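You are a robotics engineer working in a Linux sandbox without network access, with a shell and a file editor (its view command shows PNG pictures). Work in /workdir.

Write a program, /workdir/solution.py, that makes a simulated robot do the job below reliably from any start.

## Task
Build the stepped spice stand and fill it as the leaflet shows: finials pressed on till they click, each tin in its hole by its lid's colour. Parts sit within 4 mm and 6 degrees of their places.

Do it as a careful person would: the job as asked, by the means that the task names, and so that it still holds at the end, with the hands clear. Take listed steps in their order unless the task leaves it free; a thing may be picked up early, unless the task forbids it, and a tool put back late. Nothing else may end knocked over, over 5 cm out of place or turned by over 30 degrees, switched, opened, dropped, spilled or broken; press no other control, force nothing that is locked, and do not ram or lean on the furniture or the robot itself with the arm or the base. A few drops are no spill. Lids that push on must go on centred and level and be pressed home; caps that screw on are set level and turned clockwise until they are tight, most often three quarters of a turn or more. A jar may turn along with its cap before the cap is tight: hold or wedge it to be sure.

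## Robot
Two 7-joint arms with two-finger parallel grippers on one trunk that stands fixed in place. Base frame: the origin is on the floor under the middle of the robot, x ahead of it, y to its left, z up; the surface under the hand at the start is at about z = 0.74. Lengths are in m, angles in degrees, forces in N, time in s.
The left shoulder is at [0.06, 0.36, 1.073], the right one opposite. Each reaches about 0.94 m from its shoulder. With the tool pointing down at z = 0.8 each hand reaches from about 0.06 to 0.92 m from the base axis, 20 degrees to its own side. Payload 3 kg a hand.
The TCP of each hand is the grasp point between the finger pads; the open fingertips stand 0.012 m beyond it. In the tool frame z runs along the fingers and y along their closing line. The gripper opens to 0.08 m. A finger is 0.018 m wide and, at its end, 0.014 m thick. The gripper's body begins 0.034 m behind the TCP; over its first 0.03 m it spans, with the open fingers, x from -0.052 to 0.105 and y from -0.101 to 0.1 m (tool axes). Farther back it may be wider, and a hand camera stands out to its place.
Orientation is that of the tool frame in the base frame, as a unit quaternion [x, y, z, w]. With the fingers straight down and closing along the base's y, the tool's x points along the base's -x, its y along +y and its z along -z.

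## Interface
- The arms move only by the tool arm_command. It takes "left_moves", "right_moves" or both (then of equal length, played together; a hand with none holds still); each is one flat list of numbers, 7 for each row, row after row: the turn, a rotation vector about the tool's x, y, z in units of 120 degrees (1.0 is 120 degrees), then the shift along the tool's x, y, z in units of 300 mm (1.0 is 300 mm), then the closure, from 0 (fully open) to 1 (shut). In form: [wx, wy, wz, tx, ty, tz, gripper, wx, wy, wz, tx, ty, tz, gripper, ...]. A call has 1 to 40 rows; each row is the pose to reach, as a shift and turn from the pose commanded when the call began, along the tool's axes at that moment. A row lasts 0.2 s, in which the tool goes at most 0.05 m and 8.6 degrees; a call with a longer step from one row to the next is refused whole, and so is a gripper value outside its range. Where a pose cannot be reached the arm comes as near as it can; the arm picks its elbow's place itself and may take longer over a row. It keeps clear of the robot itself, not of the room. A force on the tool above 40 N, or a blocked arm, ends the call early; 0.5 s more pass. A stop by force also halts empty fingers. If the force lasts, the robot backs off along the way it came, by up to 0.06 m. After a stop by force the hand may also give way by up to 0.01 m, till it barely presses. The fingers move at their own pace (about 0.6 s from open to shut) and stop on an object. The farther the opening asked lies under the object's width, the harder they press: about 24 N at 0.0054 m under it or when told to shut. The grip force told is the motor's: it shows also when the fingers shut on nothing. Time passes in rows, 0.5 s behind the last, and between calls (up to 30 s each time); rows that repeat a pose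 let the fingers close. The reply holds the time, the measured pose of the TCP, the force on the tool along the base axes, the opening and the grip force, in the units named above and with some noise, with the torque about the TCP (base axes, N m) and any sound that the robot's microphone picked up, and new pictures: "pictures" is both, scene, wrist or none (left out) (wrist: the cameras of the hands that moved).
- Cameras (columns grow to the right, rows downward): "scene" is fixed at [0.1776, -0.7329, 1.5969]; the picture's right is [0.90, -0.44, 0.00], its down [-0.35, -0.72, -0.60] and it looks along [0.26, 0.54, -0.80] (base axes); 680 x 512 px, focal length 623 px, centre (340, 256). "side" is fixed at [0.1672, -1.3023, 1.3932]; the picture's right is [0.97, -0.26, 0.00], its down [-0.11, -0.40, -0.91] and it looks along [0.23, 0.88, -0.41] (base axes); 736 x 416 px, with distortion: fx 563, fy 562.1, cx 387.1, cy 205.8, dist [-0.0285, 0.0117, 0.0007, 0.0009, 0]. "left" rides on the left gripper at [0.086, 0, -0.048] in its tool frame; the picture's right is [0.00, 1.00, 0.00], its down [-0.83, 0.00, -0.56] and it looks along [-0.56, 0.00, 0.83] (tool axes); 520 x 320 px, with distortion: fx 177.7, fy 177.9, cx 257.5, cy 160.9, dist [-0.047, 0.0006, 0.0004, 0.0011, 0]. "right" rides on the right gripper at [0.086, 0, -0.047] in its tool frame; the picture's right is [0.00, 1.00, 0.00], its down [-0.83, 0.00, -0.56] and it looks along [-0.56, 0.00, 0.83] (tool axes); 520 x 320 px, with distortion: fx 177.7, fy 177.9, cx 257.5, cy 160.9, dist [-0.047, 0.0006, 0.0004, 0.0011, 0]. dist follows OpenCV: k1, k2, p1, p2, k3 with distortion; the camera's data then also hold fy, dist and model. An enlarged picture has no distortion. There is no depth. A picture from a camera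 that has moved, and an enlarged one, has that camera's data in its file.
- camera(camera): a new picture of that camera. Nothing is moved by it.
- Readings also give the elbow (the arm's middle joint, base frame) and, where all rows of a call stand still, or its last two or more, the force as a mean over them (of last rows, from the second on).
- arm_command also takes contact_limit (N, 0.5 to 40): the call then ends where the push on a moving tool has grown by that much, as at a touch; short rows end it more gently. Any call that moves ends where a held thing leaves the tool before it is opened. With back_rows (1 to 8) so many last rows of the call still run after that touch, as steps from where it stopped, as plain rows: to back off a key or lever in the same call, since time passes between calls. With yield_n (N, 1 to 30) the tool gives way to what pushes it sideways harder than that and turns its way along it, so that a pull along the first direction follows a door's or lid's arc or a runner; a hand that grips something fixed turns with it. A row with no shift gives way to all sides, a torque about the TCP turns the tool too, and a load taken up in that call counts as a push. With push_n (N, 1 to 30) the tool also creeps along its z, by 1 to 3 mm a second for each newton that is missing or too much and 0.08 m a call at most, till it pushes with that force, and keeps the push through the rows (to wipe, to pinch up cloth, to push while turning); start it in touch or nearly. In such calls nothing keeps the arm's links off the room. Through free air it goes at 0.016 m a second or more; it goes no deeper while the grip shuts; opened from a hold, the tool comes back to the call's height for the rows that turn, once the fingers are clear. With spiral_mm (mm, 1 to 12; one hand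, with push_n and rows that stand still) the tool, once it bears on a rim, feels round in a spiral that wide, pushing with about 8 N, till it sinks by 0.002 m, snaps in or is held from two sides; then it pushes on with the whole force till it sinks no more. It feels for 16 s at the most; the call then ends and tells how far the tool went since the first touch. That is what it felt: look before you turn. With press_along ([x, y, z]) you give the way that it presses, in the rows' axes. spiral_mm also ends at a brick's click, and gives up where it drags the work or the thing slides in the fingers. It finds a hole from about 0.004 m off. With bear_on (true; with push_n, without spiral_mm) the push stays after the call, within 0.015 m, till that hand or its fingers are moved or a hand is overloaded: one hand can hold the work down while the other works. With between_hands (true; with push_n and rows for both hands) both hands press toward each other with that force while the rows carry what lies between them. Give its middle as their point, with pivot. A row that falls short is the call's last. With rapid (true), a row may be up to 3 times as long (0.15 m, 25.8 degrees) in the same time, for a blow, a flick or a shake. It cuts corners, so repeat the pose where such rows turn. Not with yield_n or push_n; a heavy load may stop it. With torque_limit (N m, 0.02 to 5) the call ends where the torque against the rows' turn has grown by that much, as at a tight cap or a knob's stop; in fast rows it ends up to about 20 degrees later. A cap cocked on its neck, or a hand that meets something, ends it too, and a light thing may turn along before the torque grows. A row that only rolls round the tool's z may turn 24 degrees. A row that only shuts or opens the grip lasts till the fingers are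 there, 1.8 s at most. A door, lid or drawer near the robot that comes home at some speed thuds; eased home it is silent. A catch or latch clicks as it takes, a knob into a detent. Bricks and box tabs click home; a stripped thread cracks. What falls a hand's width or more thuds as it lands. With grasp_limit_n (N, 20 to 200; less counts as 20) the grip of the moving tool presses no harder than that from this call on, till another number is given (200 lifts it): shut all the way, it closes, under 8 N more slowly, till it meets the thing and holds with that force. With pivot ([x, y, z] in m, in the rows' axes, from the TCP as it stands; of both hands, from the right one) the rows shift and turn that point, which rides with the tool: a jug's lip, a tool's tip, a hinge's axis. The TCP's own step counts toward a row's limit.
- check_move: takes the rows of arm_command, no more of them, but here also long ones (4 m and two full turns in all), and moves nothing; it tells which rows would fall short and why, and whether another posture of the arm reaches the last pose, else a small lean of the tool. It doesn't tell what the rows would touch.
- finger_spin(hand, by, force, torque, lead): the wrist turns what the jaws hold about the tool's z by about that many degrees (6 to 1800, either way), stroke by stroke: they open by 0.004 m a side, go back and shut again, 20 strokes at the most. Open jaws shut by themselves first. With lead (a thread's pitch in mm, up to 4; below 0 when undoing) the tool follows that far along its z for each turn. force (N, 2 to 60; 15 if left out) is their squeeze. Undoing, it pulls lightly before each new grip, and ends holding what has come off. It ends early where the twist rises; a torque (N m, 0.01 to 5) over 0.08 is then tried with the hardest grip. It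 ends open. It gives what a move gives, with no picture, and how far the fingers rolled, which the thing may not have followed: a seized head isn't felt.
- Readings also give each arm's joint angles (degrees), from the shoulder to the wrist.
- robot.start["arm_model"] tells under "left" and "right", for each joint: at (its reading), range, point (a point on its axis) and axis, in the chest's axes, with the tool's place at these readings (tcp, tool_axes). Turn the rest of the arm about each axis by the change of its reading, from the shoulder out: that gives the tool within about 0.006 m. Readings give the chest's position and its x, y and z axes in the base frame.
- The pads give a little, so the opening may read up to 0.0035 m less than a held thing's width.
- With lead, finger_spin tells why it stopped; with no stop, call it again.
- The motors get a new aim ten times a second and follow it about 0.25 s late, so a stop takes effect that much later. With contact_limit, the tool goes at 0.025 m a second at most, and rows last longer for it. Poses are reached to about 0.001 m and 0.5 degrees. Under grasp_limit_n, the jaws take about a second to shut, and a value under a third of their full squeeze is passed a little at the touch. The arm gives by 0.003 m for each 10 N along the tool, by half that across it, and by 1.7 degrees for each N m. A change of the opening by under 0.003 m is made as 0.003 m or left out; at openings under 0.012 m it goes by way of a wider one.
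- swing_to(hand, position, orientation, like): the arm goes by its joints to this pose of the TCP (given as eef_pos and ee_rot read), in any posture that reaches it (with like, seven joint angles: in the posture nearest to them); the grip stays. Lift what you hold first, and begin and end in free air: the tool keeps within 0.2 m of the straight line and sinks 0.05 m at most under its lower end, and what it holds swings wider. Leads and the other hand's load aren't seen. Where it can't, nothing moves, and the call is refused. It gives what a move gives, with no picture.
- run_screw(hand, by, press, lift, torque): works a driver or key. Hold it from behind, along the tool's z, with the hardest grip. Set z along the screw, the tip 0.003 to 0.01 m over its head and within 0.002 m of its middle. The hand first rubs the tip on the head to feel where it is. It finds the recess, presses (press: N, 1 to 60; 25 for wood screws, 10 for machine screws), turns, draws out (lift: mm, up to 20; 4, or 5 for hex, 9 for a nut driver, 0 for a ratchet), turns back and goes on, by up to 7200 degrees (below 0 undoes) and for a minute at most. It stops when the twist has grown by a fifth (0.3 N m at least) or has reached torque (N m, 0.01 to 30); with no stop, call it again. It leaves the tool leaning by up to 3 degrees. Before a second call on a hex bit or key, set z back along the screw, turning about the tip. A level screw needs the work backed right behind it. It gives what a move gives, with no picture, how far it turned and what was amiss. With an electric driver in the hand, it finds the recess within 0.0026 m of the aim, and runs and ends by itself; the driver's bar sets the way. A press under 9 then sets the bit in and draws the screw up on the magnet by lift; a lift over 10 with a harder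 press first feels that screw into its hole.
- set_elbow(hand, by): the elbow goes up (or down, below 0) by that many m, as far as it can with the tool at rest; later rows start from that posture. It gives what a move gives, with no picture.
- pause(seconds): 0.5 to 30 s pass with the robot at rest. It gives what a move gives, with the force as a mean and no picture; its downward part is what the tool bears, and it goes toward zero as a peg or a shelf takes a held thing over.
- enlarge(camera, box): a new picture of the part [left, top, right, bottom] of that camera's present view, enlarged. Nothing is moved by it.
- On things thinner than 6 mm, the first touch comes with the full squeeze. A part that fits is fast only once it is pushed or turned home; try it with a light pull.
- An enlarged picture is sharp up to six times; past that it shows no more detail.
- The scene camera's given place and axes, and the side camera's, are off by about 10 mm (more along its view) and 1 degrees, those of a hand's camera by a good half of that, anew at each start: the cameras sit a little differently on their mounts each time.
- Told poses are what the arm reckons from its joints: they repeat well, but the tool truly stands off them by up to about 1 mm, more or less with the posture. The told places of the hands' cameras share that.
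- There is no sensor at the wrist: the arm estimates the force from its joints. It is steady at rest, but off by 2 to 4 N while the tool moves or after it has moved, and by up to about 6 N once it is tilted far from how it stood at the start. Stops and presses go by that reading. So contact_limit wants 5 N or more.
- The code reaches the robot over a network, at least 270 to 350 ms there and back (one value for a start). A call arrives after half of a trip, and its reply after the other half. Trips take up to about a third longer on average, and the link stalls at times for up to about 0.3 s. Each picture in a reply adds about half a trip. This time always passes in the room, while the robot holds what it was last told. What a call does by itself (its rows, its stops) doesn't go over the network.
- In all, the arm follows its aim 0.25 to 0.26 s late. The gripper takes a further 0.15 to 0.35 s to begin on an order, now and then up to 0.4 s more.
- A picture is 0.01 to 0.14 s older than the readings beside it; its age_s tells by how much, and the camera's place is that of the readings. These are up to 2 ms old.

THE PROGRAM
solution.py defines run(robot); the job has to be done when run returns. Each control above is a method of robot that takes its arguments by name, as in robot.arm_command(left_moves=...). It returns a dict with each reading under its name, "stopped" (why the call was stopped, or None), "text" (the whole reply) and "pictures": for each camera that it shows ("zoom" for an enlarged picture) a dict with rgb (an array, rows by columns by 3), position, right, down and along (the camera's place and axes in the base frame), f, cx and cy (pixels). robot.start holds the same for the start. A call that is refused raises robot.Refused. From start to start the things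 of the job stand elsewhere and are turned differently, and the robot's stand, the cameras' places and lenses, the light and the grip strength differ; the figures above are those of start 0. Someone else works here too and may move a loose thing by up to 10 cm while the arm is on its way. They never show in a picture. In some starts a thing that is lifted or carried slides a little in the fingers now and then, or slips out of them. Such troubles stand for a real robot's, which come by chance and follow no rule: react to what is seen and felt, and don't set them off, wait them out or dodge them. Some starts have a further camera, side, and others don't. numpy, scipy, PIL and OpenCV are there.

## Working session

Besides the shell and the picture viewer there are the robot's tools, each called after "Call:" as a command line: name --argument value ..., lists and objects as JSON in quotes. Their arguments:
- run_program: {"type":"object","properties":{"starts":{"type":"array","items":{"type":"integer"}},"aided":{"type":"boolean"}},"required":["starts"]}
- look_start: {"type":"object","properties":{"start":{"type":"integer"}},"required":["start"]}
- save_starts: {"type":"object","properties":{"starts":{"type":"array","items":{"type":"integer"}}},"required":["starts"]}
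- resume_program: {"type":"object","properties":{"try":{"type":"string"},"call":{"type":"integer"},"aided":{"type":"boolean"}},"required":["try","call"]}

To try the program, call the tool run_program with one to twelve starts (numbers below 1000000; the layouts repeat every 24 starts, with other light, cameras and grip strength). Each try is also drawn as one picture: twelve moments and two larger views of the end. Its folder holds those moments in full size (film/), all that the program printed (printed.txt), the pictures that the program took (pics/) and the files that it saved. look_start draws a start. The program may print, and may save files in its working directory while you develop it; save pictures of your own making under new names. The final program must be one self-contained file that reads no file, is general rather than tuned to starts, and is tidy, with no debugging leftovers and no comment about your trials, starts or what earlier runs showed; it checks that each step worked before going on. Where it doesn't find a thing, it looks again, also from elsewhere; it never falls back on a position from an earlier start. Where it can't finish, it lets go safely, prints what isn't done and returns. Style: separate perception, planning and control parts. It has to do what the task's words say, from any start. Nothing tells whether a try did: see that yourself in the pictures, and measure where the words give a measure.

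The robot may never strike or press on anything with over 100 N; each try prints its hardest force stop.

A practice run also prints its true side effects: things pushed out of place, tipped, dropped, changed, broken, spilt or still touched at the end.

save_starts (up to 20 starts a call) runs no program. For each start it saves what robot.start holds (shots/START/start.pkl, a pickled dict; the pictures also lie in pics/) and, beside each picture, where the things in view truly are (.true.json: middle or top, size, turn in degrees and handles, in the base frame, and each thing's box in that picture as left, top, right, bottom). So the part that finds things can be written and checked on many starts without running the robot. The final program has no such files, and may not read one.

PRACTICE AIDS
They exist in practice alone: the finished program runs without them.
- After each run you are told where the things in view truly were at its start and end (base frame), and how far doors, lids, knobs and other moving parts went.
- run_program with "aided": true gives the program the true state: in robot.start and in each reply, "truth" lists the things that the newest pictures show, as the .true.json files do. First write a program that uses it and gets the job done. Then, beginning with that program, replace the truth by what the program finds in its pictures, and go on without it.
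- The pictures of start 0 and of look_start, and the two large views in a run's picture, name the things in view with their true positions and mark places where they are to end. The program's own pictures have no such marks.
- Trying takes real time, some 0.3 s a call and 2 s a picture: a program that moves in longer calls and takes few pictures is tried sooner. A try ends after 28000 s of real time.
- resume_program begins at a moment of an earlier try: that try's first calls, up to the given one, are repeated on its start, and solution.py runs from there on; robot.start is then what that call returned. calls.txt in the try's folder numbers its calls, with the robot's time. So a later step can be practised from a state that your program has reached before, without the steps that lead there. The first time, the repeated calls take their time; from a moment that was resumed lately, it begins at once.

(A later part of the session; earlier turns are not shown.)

Call:
run_program --starts '[0,1,2,3,4,5,6,7,8,9,10,11]'

```text
start 0: the program ran to its end; ended at 732 s after 393 calls; force stops 0; side effects: none; picture: runs/044_start0/film.png
truly, at the start (base frame, m): rack plinth middle [0.407, -0.065, 0.769], turned -92.0 degrees; stepped side middle [0.392, -0.265, 0.799], turned -92.0 degrees; stepped side middle [0.391, -0.315, 0.799], turned -92.0 degrees; riser block middle [0.448, -0.472, 0.768], turned -71.0 degrees; holed rail middle [0.54, -0.069, 0.756], turned -92.0 degrees; holed rail middle [0.643, -0.068, 0.756], turned -99.0 degrees; basil tin middle [0.564, 0.144, 0.792], turned -107.0 degrees; caraway tin middle [0.43, 0.214, 0.792], turned -90.0 degrees; chilli tin middle [0.499, 0.225, 0.792], turned -1.0 degrees; fennel tin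 middle [0.663, 0.122, 0.792], turned -6.0 degrees; juniper tin middle [0.362, 0.216, 0.792], turned -90.0 degrees; mace tin middle [0.496, 0.146, 0.792], turned -73.0 degrees; mustard tin middle [0.651, 0.238, 0.792], turned -158.0 degrees; nigella tin middle [0.33, 0.156, 0.792], turned -135.0 degrees; sesame tin middle [0.566, 0.211, 0.792], turned -73.0 degrees; sumac tin middle [0.388, 0.147, 0.792], turned 82.0 degrees
truly, at the end (base frame, m): rack plinth middle [0.408, -0.065, 0.769], turned -92.0 degrees; stepped side middle [0.412, 0.071, 0.807], turned -92.0 degrees; stepped side middle [0.404, -0.202, 0.807], turned -91.0 degrees; riser block middle [0.439, -0.065, 0.789], turned -91.0 degrees; holed rail middle [0.377, -0.064, 0.806], turned 88.0 degrees; holed rail middle [0.439, -0.066, 0.841], turned -92.0 degrees; basil tin middle [0.443, 0.036, 0.847], turned -153.0 degrees; caraway tin middle [0.441, -0.015, 0.847], turned -136.0 degrees; chilli tin middle [0.44, -0.065, 0.847], turned -33.0 degrees; fennel tin middle [0.439, -0.117, 0.847], turned -37.0 degrees; juniper tin middle [0.437, -0.168, 0.847], turned -121.0 degrees; mace tin middle [0.38, 0.038, 0.812], turned -30.0 degrees; mustard tin middle [0.379, -0.012, 0.812], turned -159.0 degrees; nigella tin middle [0.378, -0.064, 0.812], turned 149.0 degrees; sesame tin middle [0.377, -0.115, 0.812], turned -149.0 degrees; sumac tin middle [0.374, -0.166, 0.812], turned -56.0 degrees
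back rail: the holed rail slipped out of the fingers
back left finial: the finial slipped out of the fingers
purple tin: the purple tin slipped out of the fingers
the stand is built and filled
seated 19 t 731.7 cpu 90

start 1: the program ran to its end; ended at 855 s after 421 calls; force stops 0; side effects: none; picture: runs/044_start1/film.png
truly, at the start (base frame, m): rack plinth middle [0.456, -0.049, 0.769], turned -91.0 degrees; stepped side middle [0.442, -0.249, 0.799], turned -91.0 degrees; stepped side middle [0.441, -0.299, 0.799], turned -91.0 degrees; riser block middle [0.503, -0.449, 0.768], turned -152.0 degrees; holed rail middle [0.589, -0.052, 0.756], turned -91.0 degrees; holed rail middle [0.675, -0.054, 0.756], turned -91.0 degrees; basil tin middle [0.611, 0.161, 0.792], turned -106.0 degrees; caraway tin middle [0.454, 0.247, 0.792], turned -56.0 degrees; chilli tin middle [0.533, 0.255, 0.792], turned -87.0 degrees; fennel tin middle [0.703, 0.15, 0.792], turned 94.0 degrees; juniper tin middle [0.371, 0.261, 0.792], turned -168.0 degrees; mace tin middle [0.537, 0.19, 0.792], turned -21.0 degrees; mustard tin middle [0.7, 0.26, 0.792], turned 25.0 degrees; nigella tin middle [0.413, 0.15, 0.792], turned 90.0 degrees; sesame tin middle [0.613, 0.254, 0.792], turned 132.0 degrees; sumac tin middle [0.475, 0.164, 0.792], turned -106.0 degrees
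truly, at the end (base frame, m): rack plinth middle [0.456, -0.049, 0.769], turned -91.0 degrees; stepped side middle [0.458, 0.087, 0.807], turned -91.0 degrees; stepped side middle [0.453, -0.186, 0.807], turned -91.0 degrees; riser block middle [0.486, -0.05, 0.789], turned -91.0 degrees; holed rail middle [0.425, -0.049, 0.806], turned 89.0 degrees; holed rail middle [0.487, -0.05, 0.841], turned 89.0 degrees; basil tin middle [0.488, 0.053, 0.847], turned -93.0 degrees; caraway tin middle [0.488, 0.002, 0.847], turned -72.0 degrees; chilli tin middle [0.488, -0.05, 0.847], turned -134.0 degrees; fennel tin middle [0.486, -0.101, 0.847], turned 62.0 degrees; juniper tin middle [0.485, -0.152, 0.847], turned 162.0 degrees; mace tin middle [0.427, 0.053, 0.812], turned -7.0 degrees; mustard tin middle [0.426, 0.003, 0.812], turned 24.0 degrees; nigella tin middle [0.426, -0.048, 0.812], turned 60.0 degrees; sesame tin middle [0.424, -0.099, 0.812], turned 56.0 degrees; sumac tin middle [0.424, -0.15, 0.812], turned -167.0 degrees
left side: the stepped side slipped out of the fingers
left side: the stepped side slipped out of the fingers
right side: the stepped side slipped out of the fingers
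back rail: the holed rail slipped out of the fingers
the stand is built and filled
seated 19 t 855.0 cpu 261

start 2: the program ran to its end; ended at 716 s after 380 calls; force stops 0; side effects: none; picture: runs/044_start2/film.png
truly, at the start (base frame, m): rack plinth middle [0.361, -0.088, 0.769], turned -87.0 degrees; stepped side middle [0.36, -0.288, 0.799], turned -87.0 degrees; stepped side middle [0.363, -0.338, 0.799], turned -87.0 degrees; riser block middle [0.399, -0.49, 0.767], turned 155.0 degrees; holed rail middle [0.494, -0.082, 0.756], turned -87.0 degrees; holed rail middle [0.58, -0.078, 0.756], turned -87.0 degrees; basil tin middle [0.501, 0.119, 0.792], turned -143.0 degrees; caraway tin middle [0.342, 0.292, 0.758], turned -179.0 degrees; chilli tin middle [0.432, 0.195, 0.792], turned -68.0 degrees; fennel tin middle [0.58, 0.108, 0.792], turned -153.0 degrees; juniper tin middle [0.268, 0.209, 0.792], turned 87.0 degrees; mace tin middle [0.435, 0.129, 0.792], turned -68.0 degrees; mustard tin middle [0.561, 0.232, 0.792], turned 1.0 degrees; nigella tin middle [0.299, 0.122, 0.792], turned -85.0 degrees; sesame tin middle [0.499, 0.199, 0.792], turned -68.0 degrees; sumac tin middle [0.358, 0.134, 0.792], turned -98.0 degrees
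truly, at the end (base frame, m): rack plinth middle [0.361, -0.088, 0.769], turned -87.0 degrees; stepped side middle [0.355, 0.05, 0.807], turned -87.0 degrees; stepped side middle [0.368, -0.224, 0.807], turned -87.0 degrees; riser block middle [0.392, -0.085, 0.789], turned -88.0 degrees; holed rail middle [0.393, -0.085, 0.841], turned 92.0 degrees; holed rail middle [0.331, -0.089, 0.806], turned -87.0 degrees; basil tin middle [0.389, 0.018, 0.847], turned 159.0 degrees; caraway tin middle [0.39, -0.034, 0.847], turned -144.0 degrees; chilli tin middle [0.392, -0.086, 0.847], turned -126.0 degrees; fennel tin middle [0.394, -0.136, 0.847], turned 179.0 degrees; juniper tin middle [0.397, -0.186, 0.847], turned 47.0 degrees; mace tin middle [0.325, 0.014, 0.812], turned -156.0 degrees; mustard tin middle [0.328, -0.037, 0.812], turned -81.0 degrees; nigella tin middle [0.331, -0.088, 0.812], turned -172.0 degrees; sesame tin middle [0.333, -0.139, 0.812], turned -141.0 degrees; sumac tin middle [0.335, -0.19, 0.812], turned -65.0 degrees
front rail: the holed rail slipped out of the fingers
yellow tin: the yellow tin slipped out of the fingers
the stand is built and filled
seated 19 t 716.0 cpu 72

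start 3: the program ran to its end; ended at 1001 s after 466 calls; force stops 0; side effects: none; picture: runs/044_start3/film.png
truly, at the start (base frame, m): rack plinth middle [0.408, -0.043, 0.769], turned -90.0 degrees; stepped side middle [0.399, -0.243, 0.799], turned -90.0 degrees; stepped side middle [0.4, -0.293, 0.799], turned -90.0 degrees; riser block middle [0.57, -0.391, 0.769], turned -6.0 degrees; holed rail middle [0.541, -0.042, 0.756], turned -90.0 degrees; holed rail middle [0.627, -0.041, 0.756], turned -90.0 degrees; basil tin middle [0.564, 0.154, 0.792], turned -136.0 degrees; caraway tin middle [0.421, 0.237, 0.792], turned -88.0 degrees; chilli tin middle [0.49, 0.341, 0.758], turned -178.0 degrees; fennel tin middle [0.625, 0.172, 0.792], turned -105.0 degrees; juniper tin middle [0.327, 0.291, 0.78], turned 39.0 degrees; mace tin middle [0.489, 0.171, 0.792], turned -71.0 degrees; mustard tin middle [0.625, 0.239, 0.792], turned -105.0 degrees; nigella tin middle [0.332, 0.21, 0.792], turned -160.0 degrees; sesame tin middle [0.557, 0.239, 0.792], turned -71.0 degrees; sumac tin middle [0.403, 0.167, 0.792], turned -139.0 degrees
truly, at the end (base frame, m): rack plinth middle [0.408, -0.041, 0.769], turned -90.0 degrees; stepped side middle [0.408, 0.096, 0.807], turned -90.0 degrees; stepped side middle [0.41, -0.179, 0.807], turned -90.0 degrees; riser block middle [0.439, -0.042, 0.789], turned 90.0 degrees; holed rail middle [0.378, -0.042, 0.806], turned -90.0 degrees; holed rail middle [0.44, -0.042, 0.841], turned 90.0 degrees; basil tin middle [0.44, 0.06, 0.847], turned -135.0 degrees; caraway tin middle [0.44, 0.009, 0.847], turned -102.0 degrees; chilli tin middle [0.44, -0.042, 0.847], turned -63.0 degrees;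 fennel tin middle [0.441, -0.092, 0.847], turned -150.0 degrees; juniper tin middle [0.441, -0.143, 0.847], turned -6.0 degrees; mace tin middle [0.377, 0.06, 0.812], turned -26.0 degrees; mustard tin middle [0.379, 0.01, 0.812], turned -179.0 degrees; nigella tin middle [0.379, -0.041, 0.812], turned 141.0 degrees; sesame tin middle [0.379, -0.092, 0.812], turned -145.0 degrees; sumac tin middle [0.38, -0.144, 0.812], turned 162.0 degrees
left side: the stepped side slipped out of the fingers
riser: the riser block slipped out of the fingers
riser: the riser block isn't where it was
riser: the riser block isn't where it was
front left finial: the finial slipped out of the fingers
back right finial: the finial slipped out of the fingers
green tin: the green tin slipped out of the fingers
the stand is built and filled
seated 19 t 1001.2 cpu 288

start 4: the program ran to its end; ended at 674 s after 369 calls; force stops 0; side effects: none; picture: runs/044_start4/film.png
truly, at the start (base frame, m): rack plinth middle [0.452, 0.024, 0.769], turned -90.0 degrees; stepped side middle [0.443, -0.176, 0.799], turned -90.0 degrees; stepped side middle [0.443, -0.226, 0.799], turned -90.0 degrees; riser block middle [0.497, -0.379, 0.768], turned -88.0 degrees; holed rail middle [0.585, 0.025, 0.756], turned -90.0 degrees; holed rail middle [0.701, 0.0, 0.756], turned 100.0 degrees; basil tin middle [0.601, 0.238, 0.792], turned -105.0 degrees; caraway tin middle [0.465, 0.304, 0.792], turned -88.0 degrees; chilli tin middle [0.533, 0.305, 0.792], turned -71.0 degrees; fennel tin middle [0.669, 0.239, 0.792], turned -105.0 degrees; juniper tin middle [0.386, 0.323, 0.792], turned -179.0 degrees; mace tin middle [0.533, 0.238, 0.792], turned -71.0 degrees; mustard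 tin middle [0.702, 0.321, 0.792], turned 163.0 degrees; nigella tin middle [0.38, 0.266, 0.792], turned -13.0 degrees; sesame tin middle [0.601, 0.305, 0.792], turned -71.0 degrees; sumac tin middle [0.465, 0.237, 0.792], turned -105.0 degrees
truly, at the end (base frame, m): rack plinth middle [0.452, 0.024, 0.769], turned -90.0 degrees; stepped side middle [0.452, 0.162, 0.807], turned -90.0 degrees; stepped side middle [0.454, -0.112, 0.807], turned -90.0 degrees; riser block middle [0.483, 0.025, 0.789], turned -90.0 degrees; holed rail middle [0.422, 0.024, 0.806], turned -90.0 degrees; holed rail middle [0.484, 0.025, 0.841], turned 90.0 degrees; basil tin middle [0.483, 0.127, 0.847], turned -135.0 degrees; caraway tin middle [0.483, 0.076, 0.847], turned -117.0 degrees; chilli tin middle [0.484, 0.024, 0.847], turned -100.0 degrees; fennel tin middle [0.485, -0.026, 0.847], turned -134.0 degrees; juniper tin middle [0.485, -0.077, 0.847], turned 152.0 degrees; mace tin middle [0.421, 0.126, 0.812], turned -55.0 degrees; mustard tin middle [0.422, 0.075, 0.812], turned 179.0 degrees; nigella tin middle [0.422, 0.025, 0.812], turned 2.0 degrees; sesame tin middle [0.423, -0.027, 0.812], turned -71.0 degrees; sumac tin middle [0.423, -0.077, 0.812], turned -163.0 degrees
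right side: the stepped side slipped out of the fingers
yellow tin: the yellow tin slipped out of the fingers
the stand is built and filled
seated 19 t 673.5 cpu 87

start 5: the program ran to its end; ended at 888 s after 456 calls; force stops 0; side effects: none; picture: runs/044_start5/film.png
truly, at the start (base frame, m): rack plinth middle [0.459, -0.086, 0.769], turned -92.0 degrees; stepped side middle [0.442, -0.285, 0.799], turned -92.0 degrees; stepped side middle [0.441, -0.335, 0.799], turned -92.0 degrees; riser block middle [0.537, -0.458, 0.769], turned 158.0 degrees; holed rail middle [0.591, -0.09, 0.756], turned -92.0 degrees; holed rail middle [0.677, -0.093, 0.756], turned -92.0 degrees; basil tin middle [0.616, 0.122, 0.792], turned -107.0 degrees; caraway tin middle [0.471, 0.287, 0.758], turned 53.0 degrees; chilli tin middle [0.554, 0.291, 0.758], turned 179.0 degrees; fennel tin middle [0.684, 0.12, 0.792], turned -107.0 degrees; juniper tin middle [0.39, 0.202, 0.792], turned 132.0 degrees; mace tin middle [0.542, 0.112, 0.792], turned -133.0 degrees; mustard tin middle [0.684, 0.196, 0.792], turned 55.0 degrees; nigella tin middle [0.372, 0.133, 0.792], turned 160.0 degrees; sesame tin middle [0.618, 0.189, 0.792], turned -73.0 degrees; sumac tin middle [0.461, 0.12, 0.792], turned -12.0 degrees
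truly, at the end (base frame, m): rack plinth middle [0.459, -0.086, 0.769], turned -92.0 degrees; stepped side middle [0.464, 0.051, 0.807], turned -92.0 degrees; stepped side middle [0.456, -0.223, 0.807], turned -92.0 degrees; riser block middle [0.491, -0.088, 0.789], turned -91.0 degrees; holed rail middle [0.491, -0.087, 0.841], turned 88.0 degrees; holed rail middle [0.429, -0.084, 0.806], turned -92.0 degrees; basil tin middle [0.496, 0.014, 0.847], turned -153.0 degrees; caraway tin middle [0.493, -0.036, 0.847], turned -121.0 degrees; chilli tin middle [0.492, -0.086, 0.847], turned 8.0 degrees; fennel tin middle [0.49, -0.137, 0.847], turned -139.0 degrees; juniper tin middle [0.488, -0.188, 0.847], turned 115.0 degrees; mace tin middle [0.432, 0.017, 0.812], turned -104.0 degrees; mustard tin middle [0.43, -0.034, 0.812], turned 68.0 degrees; nigella tin middle [0.43, -0.084, 0.812], turned 113.0 degrees; sesame tin middle [0.428, -0.135, 0.812], turned -60.0 degrees; sumac tin middle [0.427, -0.185, 0.812], turned -59.0 degrees
right side: the stepped side slipped out of the fingers
front rail: the holed rail slipped out of the fingers
front right finial: the finial slipped out of the fingers
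back right finial: the finial slipped out of the fingers
black tin: the black tin slipped out of the fingers
the stand is built and filled
seated 19 t 887.8 cpu 123

start 6: the program ran to its end; ended at 954 s after 458 calls; force stops 0; side effects: none; picture: runs/044_start6/film.png
truly, at the start (base frame, m): rack plinth middle [0.354, -0.156, 0.769], turned -91.0 degrees; stepped side middle [0.34, -0.356, 0.799], turned -91.0 degrees; stepped side middle [0.339, -0.406, 0.799], turned -91.0 degrees; riser block middle [0.524, -0.519, 0.769], turned 5.0 degrees; holed rail middle [0.487, -0.158, 0.756], turned -91.0 degrees; holed rail middle [0.573, -0.16, 0.756], turned -91.0 degrees; basil tin middle [0.509, 0.054, 0.792], turned -106.0 degrees; caraway tin middle [0.369, 0.144, 0.792], turned 152.0 degrees; chilli tin middle [0.432, 0.151, 0.792], turned -81.0 degrees; fennel tin middle [0.583, 0.09, 0.792], turned 170.0 degrees; juniper tin middle [0.271, 0.155, 0.792], turned 110.0 degrees; mace tin middle [0.441, 0.056, 0.792], turned -72.0 degrees; mustard tin middle [0.615, 0.207, 0.758], turned 1.0 degrees; nigella tin middle [0.305, 0.058, 0.792], turned -89.0 degrees; sesame tin middle [0.538, 0.152, 0.792], turned -26.0 degrees; sumac tin middle [0.382, 0.059, 0.792], turned 107.0 degrees
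truly, at the end (base frame, m): rack plinth middle [0.354, -0.156, 0.769], turned -91.0 degrees; stepped side middle [0.351, -0.293, 0.807], turned -91.0 degrees; stepped side middle [0.358, -0.019, 0.807], turned -91.0 degrees; riser block middle [0.385, -0.156, 0.789], turned 89.0 degrees; holed rail middle [0.385, -0.157, 0.841], turned 88.0 degrees; holed rail middle [0.323, -0.155, 0.806], turned -91.0 degrees; basil tin middle [0.387, -0.056, 0.847], turned -152.0 degrees; caraway tin middle [0.386, -0.106, 0.847], turned -180.0 degrees; chilli tin middle [0.385, -0.158, 0.847], turned -112.0 degrees; fennel tin middle [0.385, -0.209, 0.847], turned 166.0 degrees; juniper tin middle [0.381, -0.259, 0.847], turned 48.0 degrees; mace tin middle [0.326, -0.053, 0.812], turned -104.0 degrees; mustard tin middle [0.325, -0.104, 0.812], turned -71.0 degrees; nigella tin middle [0.324, -0.156, 0.812], turned -136.0 degrees; sesame tin middle [0.323, -0.207, 0.812], turned -87.0 degrees; sumac tin middle [0.322, -0.258, 0.812], turned 60.0 degrees
right side: the stepped side slipped out of the fingers
riser: the riser block slipped out of the fingers
front rail: the holed rail slipped out of the fingers
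front rail: no way to take the holed rail
teal tin: the teal tin slipped out of the fingers
the stand is built and filled
seated 19 t 953.8 cpu 208

start 7: the program ran to its end; ended at 796 s after 409 calls; force stops 0; side effects: none; picture: runs/044_start7/film.png
truly, at the start (base frame, m): rack plinth middle [0.421, -0.104, 0.769], turned -87.0 degrees; stepped side middle [0.423, -0.304, 0.799], turned -87.0 degrees; stepped side middle [0.426, -0.354, 0.799], turned -87.0 degrees; riser block middle [0.539, -0.481, 0.769], turned -31.0 degrees; holed rail middle [0.554, -0.096, 0.756], turned -87.0 degrees; holed rail middle [0.64, -0.091, 0.756], turned -87.0 degrees; basil tin middle [0.596, 0.092, 0.792], turned 178.0 degrees; caraway tin middle [0.428, 0.2, 0.792], turned -12.0 degrees; chilli tin middle [0.488, 0.181, 0.792], turned -68.0 degrees; fennel tin middle [0.65, 0.104, 0.792], turned -80.0 degrees; juniper tin middle [0.32, 0.273, 0.758], turned -177.0 degrees; mace tin middle [0.492, 0.114, 0.792], turned -68.0 degrees; mustard tin middle [0.654, 0.175, 0.792], turned 148.0 degrees; nigella tin middle [0.356, 0.106, 0.792], turned -85.0 degrees; sesame tin middle [0.554, 0.214, 0.792], turned 168.0 degrees; sumac tin middle [0.424, 0.11, 0.792], turned -102.0 degrees
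truly, at the end (base frame, m): rack plinth middle [0.421, -0.104, 0.769], turned -87.0 degrees; stepped side middle [0.43, -0.241, 0.807], turned -87.0 degrees; stepped side middle [0.414, 0.033, 0.807], turned -87.0 degrees; riser block middle [0.452, -0.102, 0.789], turned 94.0 degrees; holed rail middle [0.454, -0.102, 0.841], turned 93.0 degrees; holed rail middle [0.392, -0.105, 0.806], turned -87.0 degrees; basil tin middle [0.446, -0.001, 0.847], turned -150.0 degrees; caraway tin middle [0.451, -0.052, 0.847], turned -53.0 degrees; chilli tin middle [0.455, -0.103, 0.847], turned -79.0 degrees; fennel tin middle [0.458, -0.154, 0.847], turned -77.0 degrees; juniper tin middle [0.46, -0.204, 0.847], turned -3.0 degrees; mace tin middle [0.385, -0.003, 0.812], turned -35.0 degrees; mustard tin middle [0.389, -0.055, 0.812], turned 166.0 degrees; nigella tin middle [0.393, -0.104, 0.812], turned -127.0 degrees; sesame tin middle [0.396, -0.155, 0.812], turned 97.0 degrees; sumac tin middle [0.399, -0.206, 0.812], turned -158.0 degrees
riser: the riser block slipped out of the fingers
the stand is built and filled
seated 19 t 796.2 cpu 130

start 8: the program ran to its end; ended at 1645 s after 673 calls; force stops 0; side effects: none; picture: runs/044_start8/film.png
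truly, at the start (base frame, m): rack plinth middle [0.426, -0.09, 0.769], turned -88.0 degrees; stepped side middle [0.421, -0.291, 0.799], turned -88.0 degrees; stepped side middle [0.423, -0.341, 0.799], turned -88.0 degrees; riser block middle [0.506, -0.495, 0.767], turned -24.0 degrees; holed rail middle [0.559, -0.087, 0.756], turned -88.0 degrees; holed rail middle [0.645, -0.084, 0.756], turned -88.0 degrees; basil tin middle [0.57, 0.127, 0.792], turned -103.0 degrees; caraway tin middle [0.433, 0.19, 0.792], turned -86.0 degrees; chilli tin middle [0.489, 0.212, 0.792], turned -33.0 degrees; fennel tin middle [0.638, 0.129, 0.792], turned -103.0 degrees; juniper tin middle [0.35, 0.222, 0.792], turned -159.0 degrees; mace tin middle [0.502, 0.125, 0.792], turned -69.0 degrees; mustard tin middle [0.637, 0.196, 0.792], turned -103.0 degrees; nigella tin middle [0.367, 0.121, 0.792], turned -86.0 degrees; sesame tin middle [0.579, 0.214, 0.792], turned -82.0 degrees; sumac tin middle [0.435, 0.123, 0.792], turned -103.0 degrees
truly, at the end (base frame, m): rack plinth middle [0.426, -0.091, 0.769], turned -88.0 degrees; stepped side middle [0.423, 0.047, 0.807], turned -89.0 degrees; stepped side middle [0.43, -0.228, 0.807], turned -89.0 degrees; riser block middle [0.457, -0.09, 0.789], turned 92.0 degrees; holed rail middle [0.458, -0.09, 0.841], turned 92.0 degrees; holed rail middle [0.396, -0.09, 0.806], turned -88.0 degrees; basil tin middle [0.456, 0.012, 0.847], turned -72.0 degrees; caraway tin middle [0.458, -0.039, 0.847], turned -85.0 degrees; chilli tin middle [0.459, -0.09, 0.847], turned -47.0 degrees; fennel tin middle [0.459, -0.141, 0.847], turned -74.0 degrees; juniper tin middle [0.462, -0.192, 0.847], turned 142.0 degrees; mace tin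 middle [0.393, 0.01, 0.812], turned -158.0 degrees; mustard tin middle [0.395, -0.04, 0.812], turned -87.0 degrees; nigella tin middle [0.395, -0.091, 0.812], turned -134.0 degrees; sesame tin middle [0.398, -0.141, 0.812], turned -21.0 degrees; sumac tin middle [0.399, -0.191, 0.812], turned -161.0 degrees
right side: the stepped side slipped out of the fingers
teal tin: the teal tin slipped out of the fingers
black tin: the black tin slipped out of the fingers
not done: black tin
seated 18 t 1644.8 cpu 615

start 9: the program ran to its end; ended at 811 s after 417 calls; force stops 0; side effects: none; picture: runs/044_start9/film.png
truly, at the start (base frame, m): rack plinth middle [0.433, -0.044, 0.769], turned -91.0 degrees; stepped side middle [0.42, -0.244, 0.799], turned -91.0 degrees; stepped side middle [0.419, -0.294, 0.799], turned -91.0 degrees; riser block middle [0.433, -0.451, 0.764], turned 180.0 degrees; holed rail middle [0.566, -0.046, 0.756], turned -91.0 degrees; holed rail middle [0.652, -0.048, 0.756], turned -91.0 degrees; basil tin middle [0.588, 0.166, 0.792], turned -106.0 degrees; caraway tin middle [0.453, 0.236, 0.792], turned -89.0 degrees; chilli tin middle [0.521, 0.234, 0.792], turned -72.0 degrees; fennel tin middle [0.656, 0.165, 0.792], turned -106.0 degrees; juniper tin middle [0.368, 0.253, 0.792], turned -6.0 degrees; mace tin middle [0.52, 0.167, 0.792], turned -72.0 degrees; mustard tin middle [0.683, 0.232, 0.792], turned 153.0 degrees; nigella tin middle [0.384, 0.17, 0.792], turned -89.0 degrees; sesame tin middle [0.589, 0.233, 0.792], turned -72.0 degrees; sumac tin middle [0.452, 0.169, 0.792], turned -106.0 degrees
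truly, at the end (base frame, m): rack plinth middle [0.434, -0.044, 0.769], turned -91.0 degrees; stepped side middle [0.437, 0.093, 0.807], turned -91.0 degrees; stepped side middle [0.433, -0.181, 0.807], turned -91.0 degrees; riser block middle [0.466, -0.044, 0.789], turned -91.0 degrees; holed rail middle [0.405, -0.043, 0.806], turned 89.0 degrees; holed rail middle [0.467, -0.045, 0.841], turned -91.0 degrees; basil tin middle [0.469, 0.058, 0.847], turned -137.0 degrees; caraway tin middle [0.468, 0.006, 0.847], turned -136.0 degrees; chilli tin middle [0.468, -0.045, 0.847], turned -118.0 degrees; fennel tin middle [0.466, -0.095, 0.847], turned -137.0 degrees; juniper tin middle [0.465, -0.147, 0.847], turned -37.0 degrees; mace tin middle [0.407, 0.058, 0.812], turned -13.0 degrees; mustard tin middle [0.406, 0.008, 0.812], turned 152.0 degrees; nigella tin middle [0.406, -0.043, 0.812], turned -165.0 degrees; sesame tin middle [0.405, -0.094, 0.812], turned -148.0 degrees; sumac tin middle [0.404, -0.145, 0.812], turned -167.0 degrees
left side: the stepped side slipped out of the fingers
left side: the stepped side isn't where it was
black tin: the black tin slipped out of the fingers
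the stand is built and filled
seated 19 t 810.4 cpu 191

start 10: the program ran to its end; ended at 7610 s after 2751 calls; force stops 0; side effects: sr sumac on the floor; picture: runs/044_start10/film.png
truly, at the start (base frame, m): rack plinth middle [0.542, -0.116, 0.769], turned -91.0 degrees; stepped side middle [0.53, -0.316, 0.799], turned -91.0 degrees; stepped side middle [0.529, -0.366, 0.799], turned -91.0 degrees; riser block middle [0.724, -0.479, 0.769], turned 9.0 degrees; holed rail middle [0.675, -0.118, 0.756], turned -91.0 degrees; holed rail middle [0.761, -0.119, 0.756], turned -91.0 degrees; basil tin middle [0.696, 0.095, 0.792], turned -106.0 degrees; caraway tin middle [0.561, 0.163, 0.792], turned -89.0 degrees; chilli tin middle [0.629, 0.163, 0.792], turned -72.0 degrees; fennel tin middle [0.764, 0.094, 0.792], turned -106.0 degrees; juniper tin middle [0.481, 0.185, 0.792], turned -126.0 degrees; mace tin middle [0.628, 0.096, 0.792], turned -72.0 degrees; mustard tin middle [0.789, 0.182, 0.792], turned 53.0 degrees; nigella tin middle [0.492, 0.097, 0.792], turned -89.0 degrees; sesame tin middle [0.697, 0.162, 0.792], turned -72.0 degrees; sumac tin middle [0.56, 0.096, 0.792], turned -106.0 degrees
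truly, at the end (base frame, m): rack plinth middle [0.542, -0.116, 0.769], turned -91.0 degrees; stepped side middle [0.541, -0.253, 0.807], turned -91.0 degrees; stepped side middle [0.545, 0.021, 0.807], turned -91.0 degrees; riser block middle [0.573, -0.117, 0.789], turned 89.0 degrees; holed rail middle [0.574, -0.117, 0.841], turned 89.0 degrees; holed rail middle [0.512, -0.116, 0.806], turned -91.0 degrees; basil tin middle [0.574, -0.015, 0.847], turned -136.0 degrees; caraway tin middle [0.575, -0.066, 0.847], turned -135.0 degrees; chilli tin middle [0.574, -0.116, 0.847], turned -118.0 degrees; fennel tin middle [0.573, -0.168, 0.847], turned -151.0 degrees; juniper tin middle [0.572, -0.218, 0.847], turned -157.0 degrees; mace tin middle [0.513, -0.014, 0.812], turned -162.0 degrees; mustard tin middle [0.512, -0.065, 0.812], turned 52.0 degrees; nigella tin middle [0.512, -0.115, 0.812], turned -149.0 degrees; sesame tin middle [0.511, -0.167, 0.812], turned -131.0 degrees; sumac tin middle [0.302, 0.162, 0.018], turned -63.0 degrees
riser: the riser block slipped out of the fingers
front rail: the holed rail slipped out of the fingers
front rail: the holed rail isn't where it was
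back left finial: no way to bring the back left finial to its place
back left finial: no way to take the finial
back left finial: no way to take the finial
back left finial: no way to take the finial
back left finial: no way to take the finial
back left finial: no way to take the finial
back left finial: no way to take the finial
back left finial: no way to take the finial
back right finial: no way to take the finial
back right finial: no way to take the finial
back right finial: no way to take the finial
back right finial: no way to take the finial
back right finial: no way to take the finial
back right finial: no way to take the finial
back right finial: no way to take the finial
back right finial: no way to take the finial
purple tin: the purple tin slipped out of the fingers
back left finial: no way to take the finial
back left finial: no way to take the finial
back left finial: no way to take the finial
back left finial: no way to take the finial
back left finial: no way to take the finial
back left finial: no way to take the finial
back left finial: no way to take the finial
back left finial: no way to take the finial
back right finial: no way to take the finial
back right finial: no way to take the finial
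back right finial: no way to take the finial
back right finial: no way to take the finial
back right finial: no way to take the finial
back right finial: no way to take the finial
back right finial: no way to take the finial
back right finial: no way to take the finial
back left finial: no way to take the finial
back left finial: no way to take the finial
back left finial: no way to take the finial
back left finial: no way to take the finial
back left finial: no way to take the finial
back left finial: no way to take the finial
back left finial: no way to take the finial
back left finial: no way to take the finial
back right finial: no way to take the finial
back right finial: no way to take the finial
back right finial: no way to take the finial
back right finial: no way to take the finial
back right finial: no way to take the finial
back right finial: no way to take the finial
back right finial: no way to take the finial
back right finial: no way to take the finial
not done: back left finial, back right finial, purple tin
seated 16 t 7609.4 cpu 3942

start 11: the program ran to its end; ended at 1277 s after 495 calls; force stops 24, the hardest at 40 N; side effects: none; picture: runs/044_start11/film.png
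truly, at the start (base frame, m): rack plinth middle [0.371, -0.063, 0.769], turned -93.0 degrees; stepped side middle [0.352, -0.263, 0.799], turned -93.0 degrees; stepped side middle [0.35, -0.313, 0.799], turned -93.0 degrees; riser block middle [0.458, -0.44, 0.769], turned -178.0 degrees; holed rail middle [0.504, -0.069, 0.756], turned -93.0 degrees; holed rail middle [0.59, -0.073, 0.756], turned -93.0 degrees; basil tin middle [0.531, 0.143, 0.792], turned -108.0 degrees; caraway tin middle [0.398, 0.216, 0.792], turned -91.0 degrees; chilli tin middle [0.466, 0.213, 0.792], turned -74.0 degrees; fennel tin middle [0.599, 0.14, 0.792], turned -108.0 degrees; juniper tin middle [0.302, 0.247, 0.792], turned -121.0 degrees; mace tin middle [0.463, 0.146, 0.792], turned -74.0 degrees; mustard tin middle [0.61, 0.226, 0.792], turned 31.0 degrees; nigella tin middle [0.311, 0.138, 0.792], turned -112.0 degrees; sesame tin middle [0.544, 0.304, 0.758], turned -3.0 degrees; sumac tin middle [0.395, 0.149, 0.792], turned -108.0 degrees
truly, at the end (base frame, m): rack plinth middle [0.371, -0.063, 0.769], turned -92.0 degrees; stepped side middle [0.376, 0.073, 0.807], turned -93.0 degrees; stepped side middle [0.365, -0.2, 0.807], turned -92.0 degrees; riser block middle [0.449, -0.274, 0.78], turned -167.0 degrees; holed rail middle [0.504, -0.068, 0.756], turned -93.0 degrees; holed rail middle [0.59, -0.07, 0.756], turned -93.0 degrees; basil tin middle [0.531, 0.143, 0.792], turned -108.0 degrees; caraway tin middle [0.398, 0.216, 0.792], turned -91.0 degrees; chilli tin middle [0.466, 0.213, 0.792], turned -74.0 degrees; fennel tin middle [0.599, 0.14, 0.792], turned -108.0 degrees; juniper tin middle [0.302, 0.247, 0.792], turned -121.0 degrees; mace tin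 middle [0.463, 0.146, 0.792], turned -74.0 degrees; mustard tin middle [0.61, 0.226, 0.792], turned 31.0 degrees; nigella tin middle [0.311, 0.138, 0.792], turned -112.0 degrees; sesame tin middle [0.544, 0.304, 0.758], turned -3.0 degrees; sumac tin middle [0.395, 0.149, 0.792], turned -108.0 degrees
riser: the riser block slipped out of the fingers
riser: no way to bring the riser to its place
riser: no way to bring the riser to its place
riser: no way to bring the riser to its place
riser: no way to bring the riser to its place
riser: no way to bring the riser to its place
riser: no way to bring the riser to its place
riser: no way to bring the riser to its place
not done: riser, front rail, back rail, front left finial, front right finial, back left finial, back right finial, green tin, brown tin, red tin, teal tin, blue tin, orange tin, yellow tin, black tin, white tin, purple tin
seated 2 t 1276.7 cpu 524
```

```bash
cd /workdir/dev; W=200 ./tr 044_start11 | sed -n '/DROP/,$p' | head -40; grep -n "force" ../runs/044_start11/trace.txt | grep -v LIM | head -5 | cut -c1-330
```

```text
 155.3 c75 DROP riser 7 16 over plinth [56.8 -171.36 149.36]
 157.1 c76 TROUBLE bring the riser block slipped out of the fingers
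 164.1 c82 INSPECT [0.43 -0.24] gone ['finial', 'finial'] new [('riser block', [425.0, -286.0, 780.0], 90), ('finial', [557.0, -338.0, 762.0], 88), ('finial', [454.0, -212.0, 761.0], 88)] missing {} #
 215.2 c95 INSPECT [0.43 -0.29] gone ['riser block'] new [('riser block', [434.0, -311.0, 780.0], 90)] missing {} #34
 215.2 c95 ROLLED riser block right [425.31 -286.14 820.33 -90. 155.88 0.] [439.5 -331.99 820.33]
 257.9 c108 INSPECT [0.43 -0.31] gone ['riser block'] new [('riser block', [421.0, -273.0, 781.0], 90)] missing {} #37
 257.9 c108 ROLLED riser block right [433.87 -310.96 820.46 -90. 155.88 0.] [417.5 -265.84 820.46]
 301.8 c121 INSPECT [0.42 -0.27] gone ['riser block'] new [('riser block', [433.0, -303.0, 780.0], 89)] missing {} #40
 301.8 c121 ROLLED riser block right [421.43 -272.89 820.53 -90. 155.88 0.] [436.92 -318.32 820.53]
 340.8 c134 INSPECT [0.43 -0.3] gone ['finial', 'riser block'] new [('riser block', [444.0, -333.0, 780.0], 89), ('finial', [558.0, -338.0, 758.0], 88)] missing {} #43
 340.8 c134 ROLLED riser block right [432.75 -303.45 819.83 0. 180. 0.] [448.78 -348.69 819.83]
 340.8 c134 TROUBLE bring no way to bring the riser to its place
 374.8 c140 INSPECT [0.37 -0.06] gone [] new [] missing {} #47
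 398.2 c153 INSPECT [0.44 -0.33] gone ['riser block'] new [('riser block', [439.0, -318.0, 781.0], 90)] missing {} #50
 398.2 c153 ROLLED riser block right [444.38 -333.41 820.12 -90. 155.88 0.] [425.29 -289.37 820.12]
 438.6 c166 INSPECT [0.44 -0.32] gone [] new [] missing {} #53
 438.6 c166 ROLLED riser block right [439.2 -318.37 820.69 -90. 155.88 0.] [419.99 -274.38 820.69]
 462.6 c179 INSPECT [0.44 -0.32] gone ['riser block'] new [('riser block', [431.0, -294.0, 780.0], 90)] missing {} #56
 462.6 c179 ROLLED riser block right [439.16 -317.86 820.45 -90. 155.88 0.] [419.93 -273.89 820.45]
 499.9 c192 INSPECT [0.43 -0.29] gone [] new [] missing {} #59
 499.9 c192 ROLLED riser block right [430.61 -294.08 820.26 -90. 155.88 0.] [449.92 -338.03 820.26]
 499.9 c192 TROUBLE bring no way to bring the riser to its place
 506.9 c198 INSPECT [0.37 -0.06] gone ['finial'] new [('finial', [455.0, -214.0, 757.0], 92)] missing {} #63
 537.8 c211 INSPECT [0.43 -0.29] gone ['riser block', 'finial'] new [('riser block', [444.0, -320.0, 780.0], 89), ('finial', [454.0, -213.0, 761.0], 88)] missing {} #66
 537.8 c211 ROLLED riser block right [430.81 -294.03 820.64 -90. 155.88 0.] [450.16 -337.96 820.64]
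 582.2 c224 INSPECT [0.44 -0.32] gone ['riser block'] new [('riser block', [439.0, -300.0, 781.0], 90)] missing {} #69
 582.2 c224 ROLLED riser block right [444.31 -320.42 819.91 -90. 155.88 0.] [425.29 -276.35 819.91]
 618.6 c237 INSPECT [0.44 -0.3] gone ['finial', 'riser block'] new [('riser block', [449.0, -326.0, 780.0], 89), ('finial', [558.0, -338.0, 758.0], 88)] missing {} #72
 618.6 c237 ROLLED riser block right [438.67 -299.53 820.52 0. 180. 0.] [453.54 -345.17 820.52]
 662.2 c250 INSPECT [0.45 -0.33] gone ['riser block', 'finial'] new [('riser block', [446.0, -315.0, 780.0], 90)] missing {'finial': 1} #75
 698.0 c256 INSPECT [0.34 -0.3] gone [] new [] missing {'finial': 1} #78
 714.1 c262 INSPECT [0.59 -0.3] gone [] new [('finial', [557.0, -338.0, 761.0], 88)] missing {} #81
 714.1 c262 ROLLED riser block right [448.86 -326.26 820.02 0. 180. 0.] [433.68 -280.73 820.02]
 714.1 c262 TROUBLE bring no way to bring the riser to its place
 727.8 c268 INSPECT [0.37 -0.06] gone [] new [] missing {} #85
 751.2 c281 INSPECT [0.45 -0.32] gone ['riser block'] new [('riser block', [443.0, -305.0, 780.0], 90)] missing {} #88
 751.2 c281 ROLLED riser block right [446.12 -315.14 819.85 -90. 155.88 0.] [430.7 -269.69 819.85]
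 791.9 c294 INSPECT [0.44 -0.3] gone ['riser block'] new [('riser block', [440.0, -291.0, 780.0], 90)] missing {} #91
 791.9 c294 ROLLED riser block right [442.94 -304.86 820.37 0. 180. 0.] [429.73 -258.72 820.37]
 829.1 c307 INSPECT [0.44 -0.29] gone ['riser block'] new [('riser block', [449.0, -311.0, 780.0], 90)] missing {} #94
66: 205.8 c88    arm r 12 [ 32.6 -35.3   0.1] {'push_n': 5} -> [ 434.5 -316.7  820.5] F [-0.9, 0.6, 0.4] w 0.0 2.3 q [0, 6, 6, 160, -2, 14, -52] stops so far: 1, the hardest at 40 N stopped in row 10 (right hand): the force on the tool passed its limit at 40 N (the readings are from after the stop)
86: 292.2 c114    arm r 13 [ 31.5 -36.2  -0.1] {'push_n': 5} -> [ 435.4 -314.5  820.3] F [0.3, 2.1, -0.4] w 0.0 0.0 q [-2, 6, 8, 160, -3, 14, -51] stops so far: 2, the hardest at 40 N stopped in row 13 (right hand): the force on the tool passed its limit at 40 N (the readings are from after the stop)
111: 388.8 c146    arm r 13 [-28.6  38.6   0.1] {'push_n': 5} -> [ 436.6 -314.3  820.4] F [0.8, -1.1, 0.4] w 0.0 0.1 q [-10, 6, 15, 159, -6, 15, -48] stops so far: 3, the hardest at 40 N stopped in row 8 (right hand): the force on the tool passed its limit at 40 N (the readings are from after the stop)
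121: 428.7 c159    arm r 12 [-28.3  38.8   0. ] {'push_n': 5} -> [ 439.2 -316.9  820.4] F [-1.1, 1.5, -0.9] w 0.0 0.1 q [-11, 7, 16, 159, -7, 15, -49] stops so far: 4, the hardest at 40 N stopped in row 2 (right hand): the force on the tool passed its limit at 40 N (the readings are from after the stop)
131: 453.2 c172    arm r 12 [-28.4  38.7  -0.1] {'push_n': 5} -> [ 423.1 -281.1  820.5] F [0.7, -1.9, -0.8] w 0.0 0.1 q [-8, 6, 18, 161, -8, 14, -42] stops so far: 5, the hardest at 40 N stopped in row 12 (right hand): the force on the tool passed its limit at 40 N (the readings are from after the stop)
```

```bash
cd /workdir/dev; grep -E "DROP|TROUB|INSPECT|TAKE|SETDOWN|ROLL" ../runs/044_start10/trace.txt | sed -n '/DROP/,$p' | head -32 | cut -c1-220; echo; grep -E "DROP|TROUB|INSPECT|TAKE|SETDOWN|ROLL" ../runs/044_start8/trace.txt | sed -n '/DROP black/,$p' | head -6 | cut -c1-220; grep DROP ../runs/044_start10/trace.txt
```

```text
 149.6 c76 DROP riser 11 17 over plinth [ 56.35 -61.04 148.61]
 151.8 c77 TROUBLE bring the riser block slipped out of the fingers
 159.8 c83 INSPECT [ 0.6  -0.18] gone ['holed rail', 'finial', 'finial'] new [('holed rail', [658.0, -111.0, 756.0], 0), ('riser block', [710.0, -292.0, 776.0], 3)] missing {'finial': 2} #31
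 179.2 c89 INSPECT [ 0.51 -0.1 ] gone [] new [] missing {'finial': 2} #34
 198.4 c95 INSPECT [ 0.76 -0.1 ] gone [] new [] missing {'finial': 2} #37
 216.5 c101 INSPECT [ 0.51 -0.36] gone [] new [] missing {'finial': 2} #40
 230.8 c107 INSPECT [ 0.76 -0.36] gone [] new [('finial', [816.0, -360.0, 748.0], 88)] missing {'finial': 1} #43
 258.3 c114 INSPECT [0.51 0.16] gone [] new [] missing {'finial': 1} #46
 274.8 c120 INSPECT [0.76 0.16] gone [] new [] missing {'finial': 1} #49
 291.2 c127 INSPECT [ 0.51 -0.62] gone [] new [] missing {'finial': 1} #52
 299.0 c133 INSPECT [ 0.76 -0.62] gone [] new [('finial', [809.0, -801.0, 752.0], 88)] missing {} #55
 299.0 c135 TAKE riser block right 2.8 [ 0.  0. 23.] at [ 709.75 -291.94  776.31] lean 3 55 90
 330.0 c155 TAKE holed rail right 2.1 [ 0.   0.  14.2] at [ 759.76 -118.38  756.36] lean 0 -1 -1
 344.2 c161 DROP front rail 5 14 over plinth [ 93.61  -1.35 137.02]
 346.4 c162 TROUBLE bring the holed rail slipped out of the fingers
 352.8 c168 INSPECT [ 0.64 -0.12] gone [] new [('holed rail', [699.0, -115.0, 763.0], 9)] missing {} #69
 352.8 c170 TAKE holed rail right 3.9 [ 0.   0.  14.2] at [ 699.17 -115.12  763.05] lean 9 0 -1
 361.9 c173 TROUBLE take the holed rail isn't where it was
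 369.6 c179 INSPECT [ 0.7  -0.12] gone [] new [('holed rail', [757.0, -137.0, 756.0], 0)] missing {} #73
 369.6 c181 TAKE holed rail right 3.4 [ 0.   0.  14.2] at [ 757.49 -137.31  756.18] lean 0 2 -1
 397.1 c199 TAKE holed rail right 2.8 [ 0.   0.  14.2] at [ 658.75 -111.46  756.38] lean 0 174 -1
 429.0 c219 TAKE finial right 2.3 [ 0.  0. 17.] at [ 616.62 -325.6   763.81] lean 0 75 134
 466.7 c240 TAKE finial right 1.9 [ 0.  0. 17.] at [ 768.73 -307.15  763.53] lean 0 45 44
 513.4 c265 INSPECT [ 0.82 -0.36] gone [] new [] missing {} #101
 513.4 c265 ROLLED finial right [ 813.67 -361.28  768.9   -43.57  162.61    4.58] [ 790.63 -339.08  768.9 ]
 534.9 c278 INSPECT [ 0.81 -0.36] gone [] new [] missing {} #104
 534.9 c278 ROLLED finial right [ 812.75 -358.05  770.25  -43.57  162.61    4.58] [ 790.28 -335.27  770.25]
 558.6 c291 INSPECT [ 0.82 -0.36] gone [] new [] missing {} #107
 558.6 c291 ROLLED finial right [ 812.9  -358.16  769.79  -43.57  162.61    4.58] [ 791.32 -334.54  769.79]
 581.8 c304 INSPECT [ 0.82 -0.35] gone [] new [] missing {} #110
 581.8 c304 ROLLED finial right [ 815.61 -355.47  769.34  -43.57  162.61    4.58] [ 795.41 -330.65  769.34]
 581.8 c304 TROUBLE bring no way to bring the back left finial to its place

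 588.7 c327 DROP black tin 10 12 over plinth [-30.19  -0.83 134.22]
 590.9 c328 TROUBLE bring the black tin slipped out of the fingers
 600.5 c334 INSPECT [ 0.4  -0.09] gone [] new [] missing {'tin': 1} #109
 625.2 c340 INSPECT [ 0.4  -0.07] gone [] new [] missing {'tin': 1} #112
 652.5 c347 INSPECT [ 0.4  -0.33] gone [] new [] missing {'tin': 1} #115
 675.5 c353 INSPECT [ 0.65 -0.07] gone [] new [] missing {'tin': 1} #118
 149.6 c76 DROP riser 11 17 over plinth [ 56.35 -61.04 148.61]
 344.2 c161 DROP front rail 5 14 over plinth [ 93.61  -1.35 137.02]
1013.6 c540 DROP purple tin 6 18 over plinth [ -1.83  86.85 202.04]
```

```bash
cd /workdir/dev; export OMP_NUM_THREADS=1; python3 show.py 044_start8 109 110 111 044_start10:101 102 56
```

```text
(no output)
```

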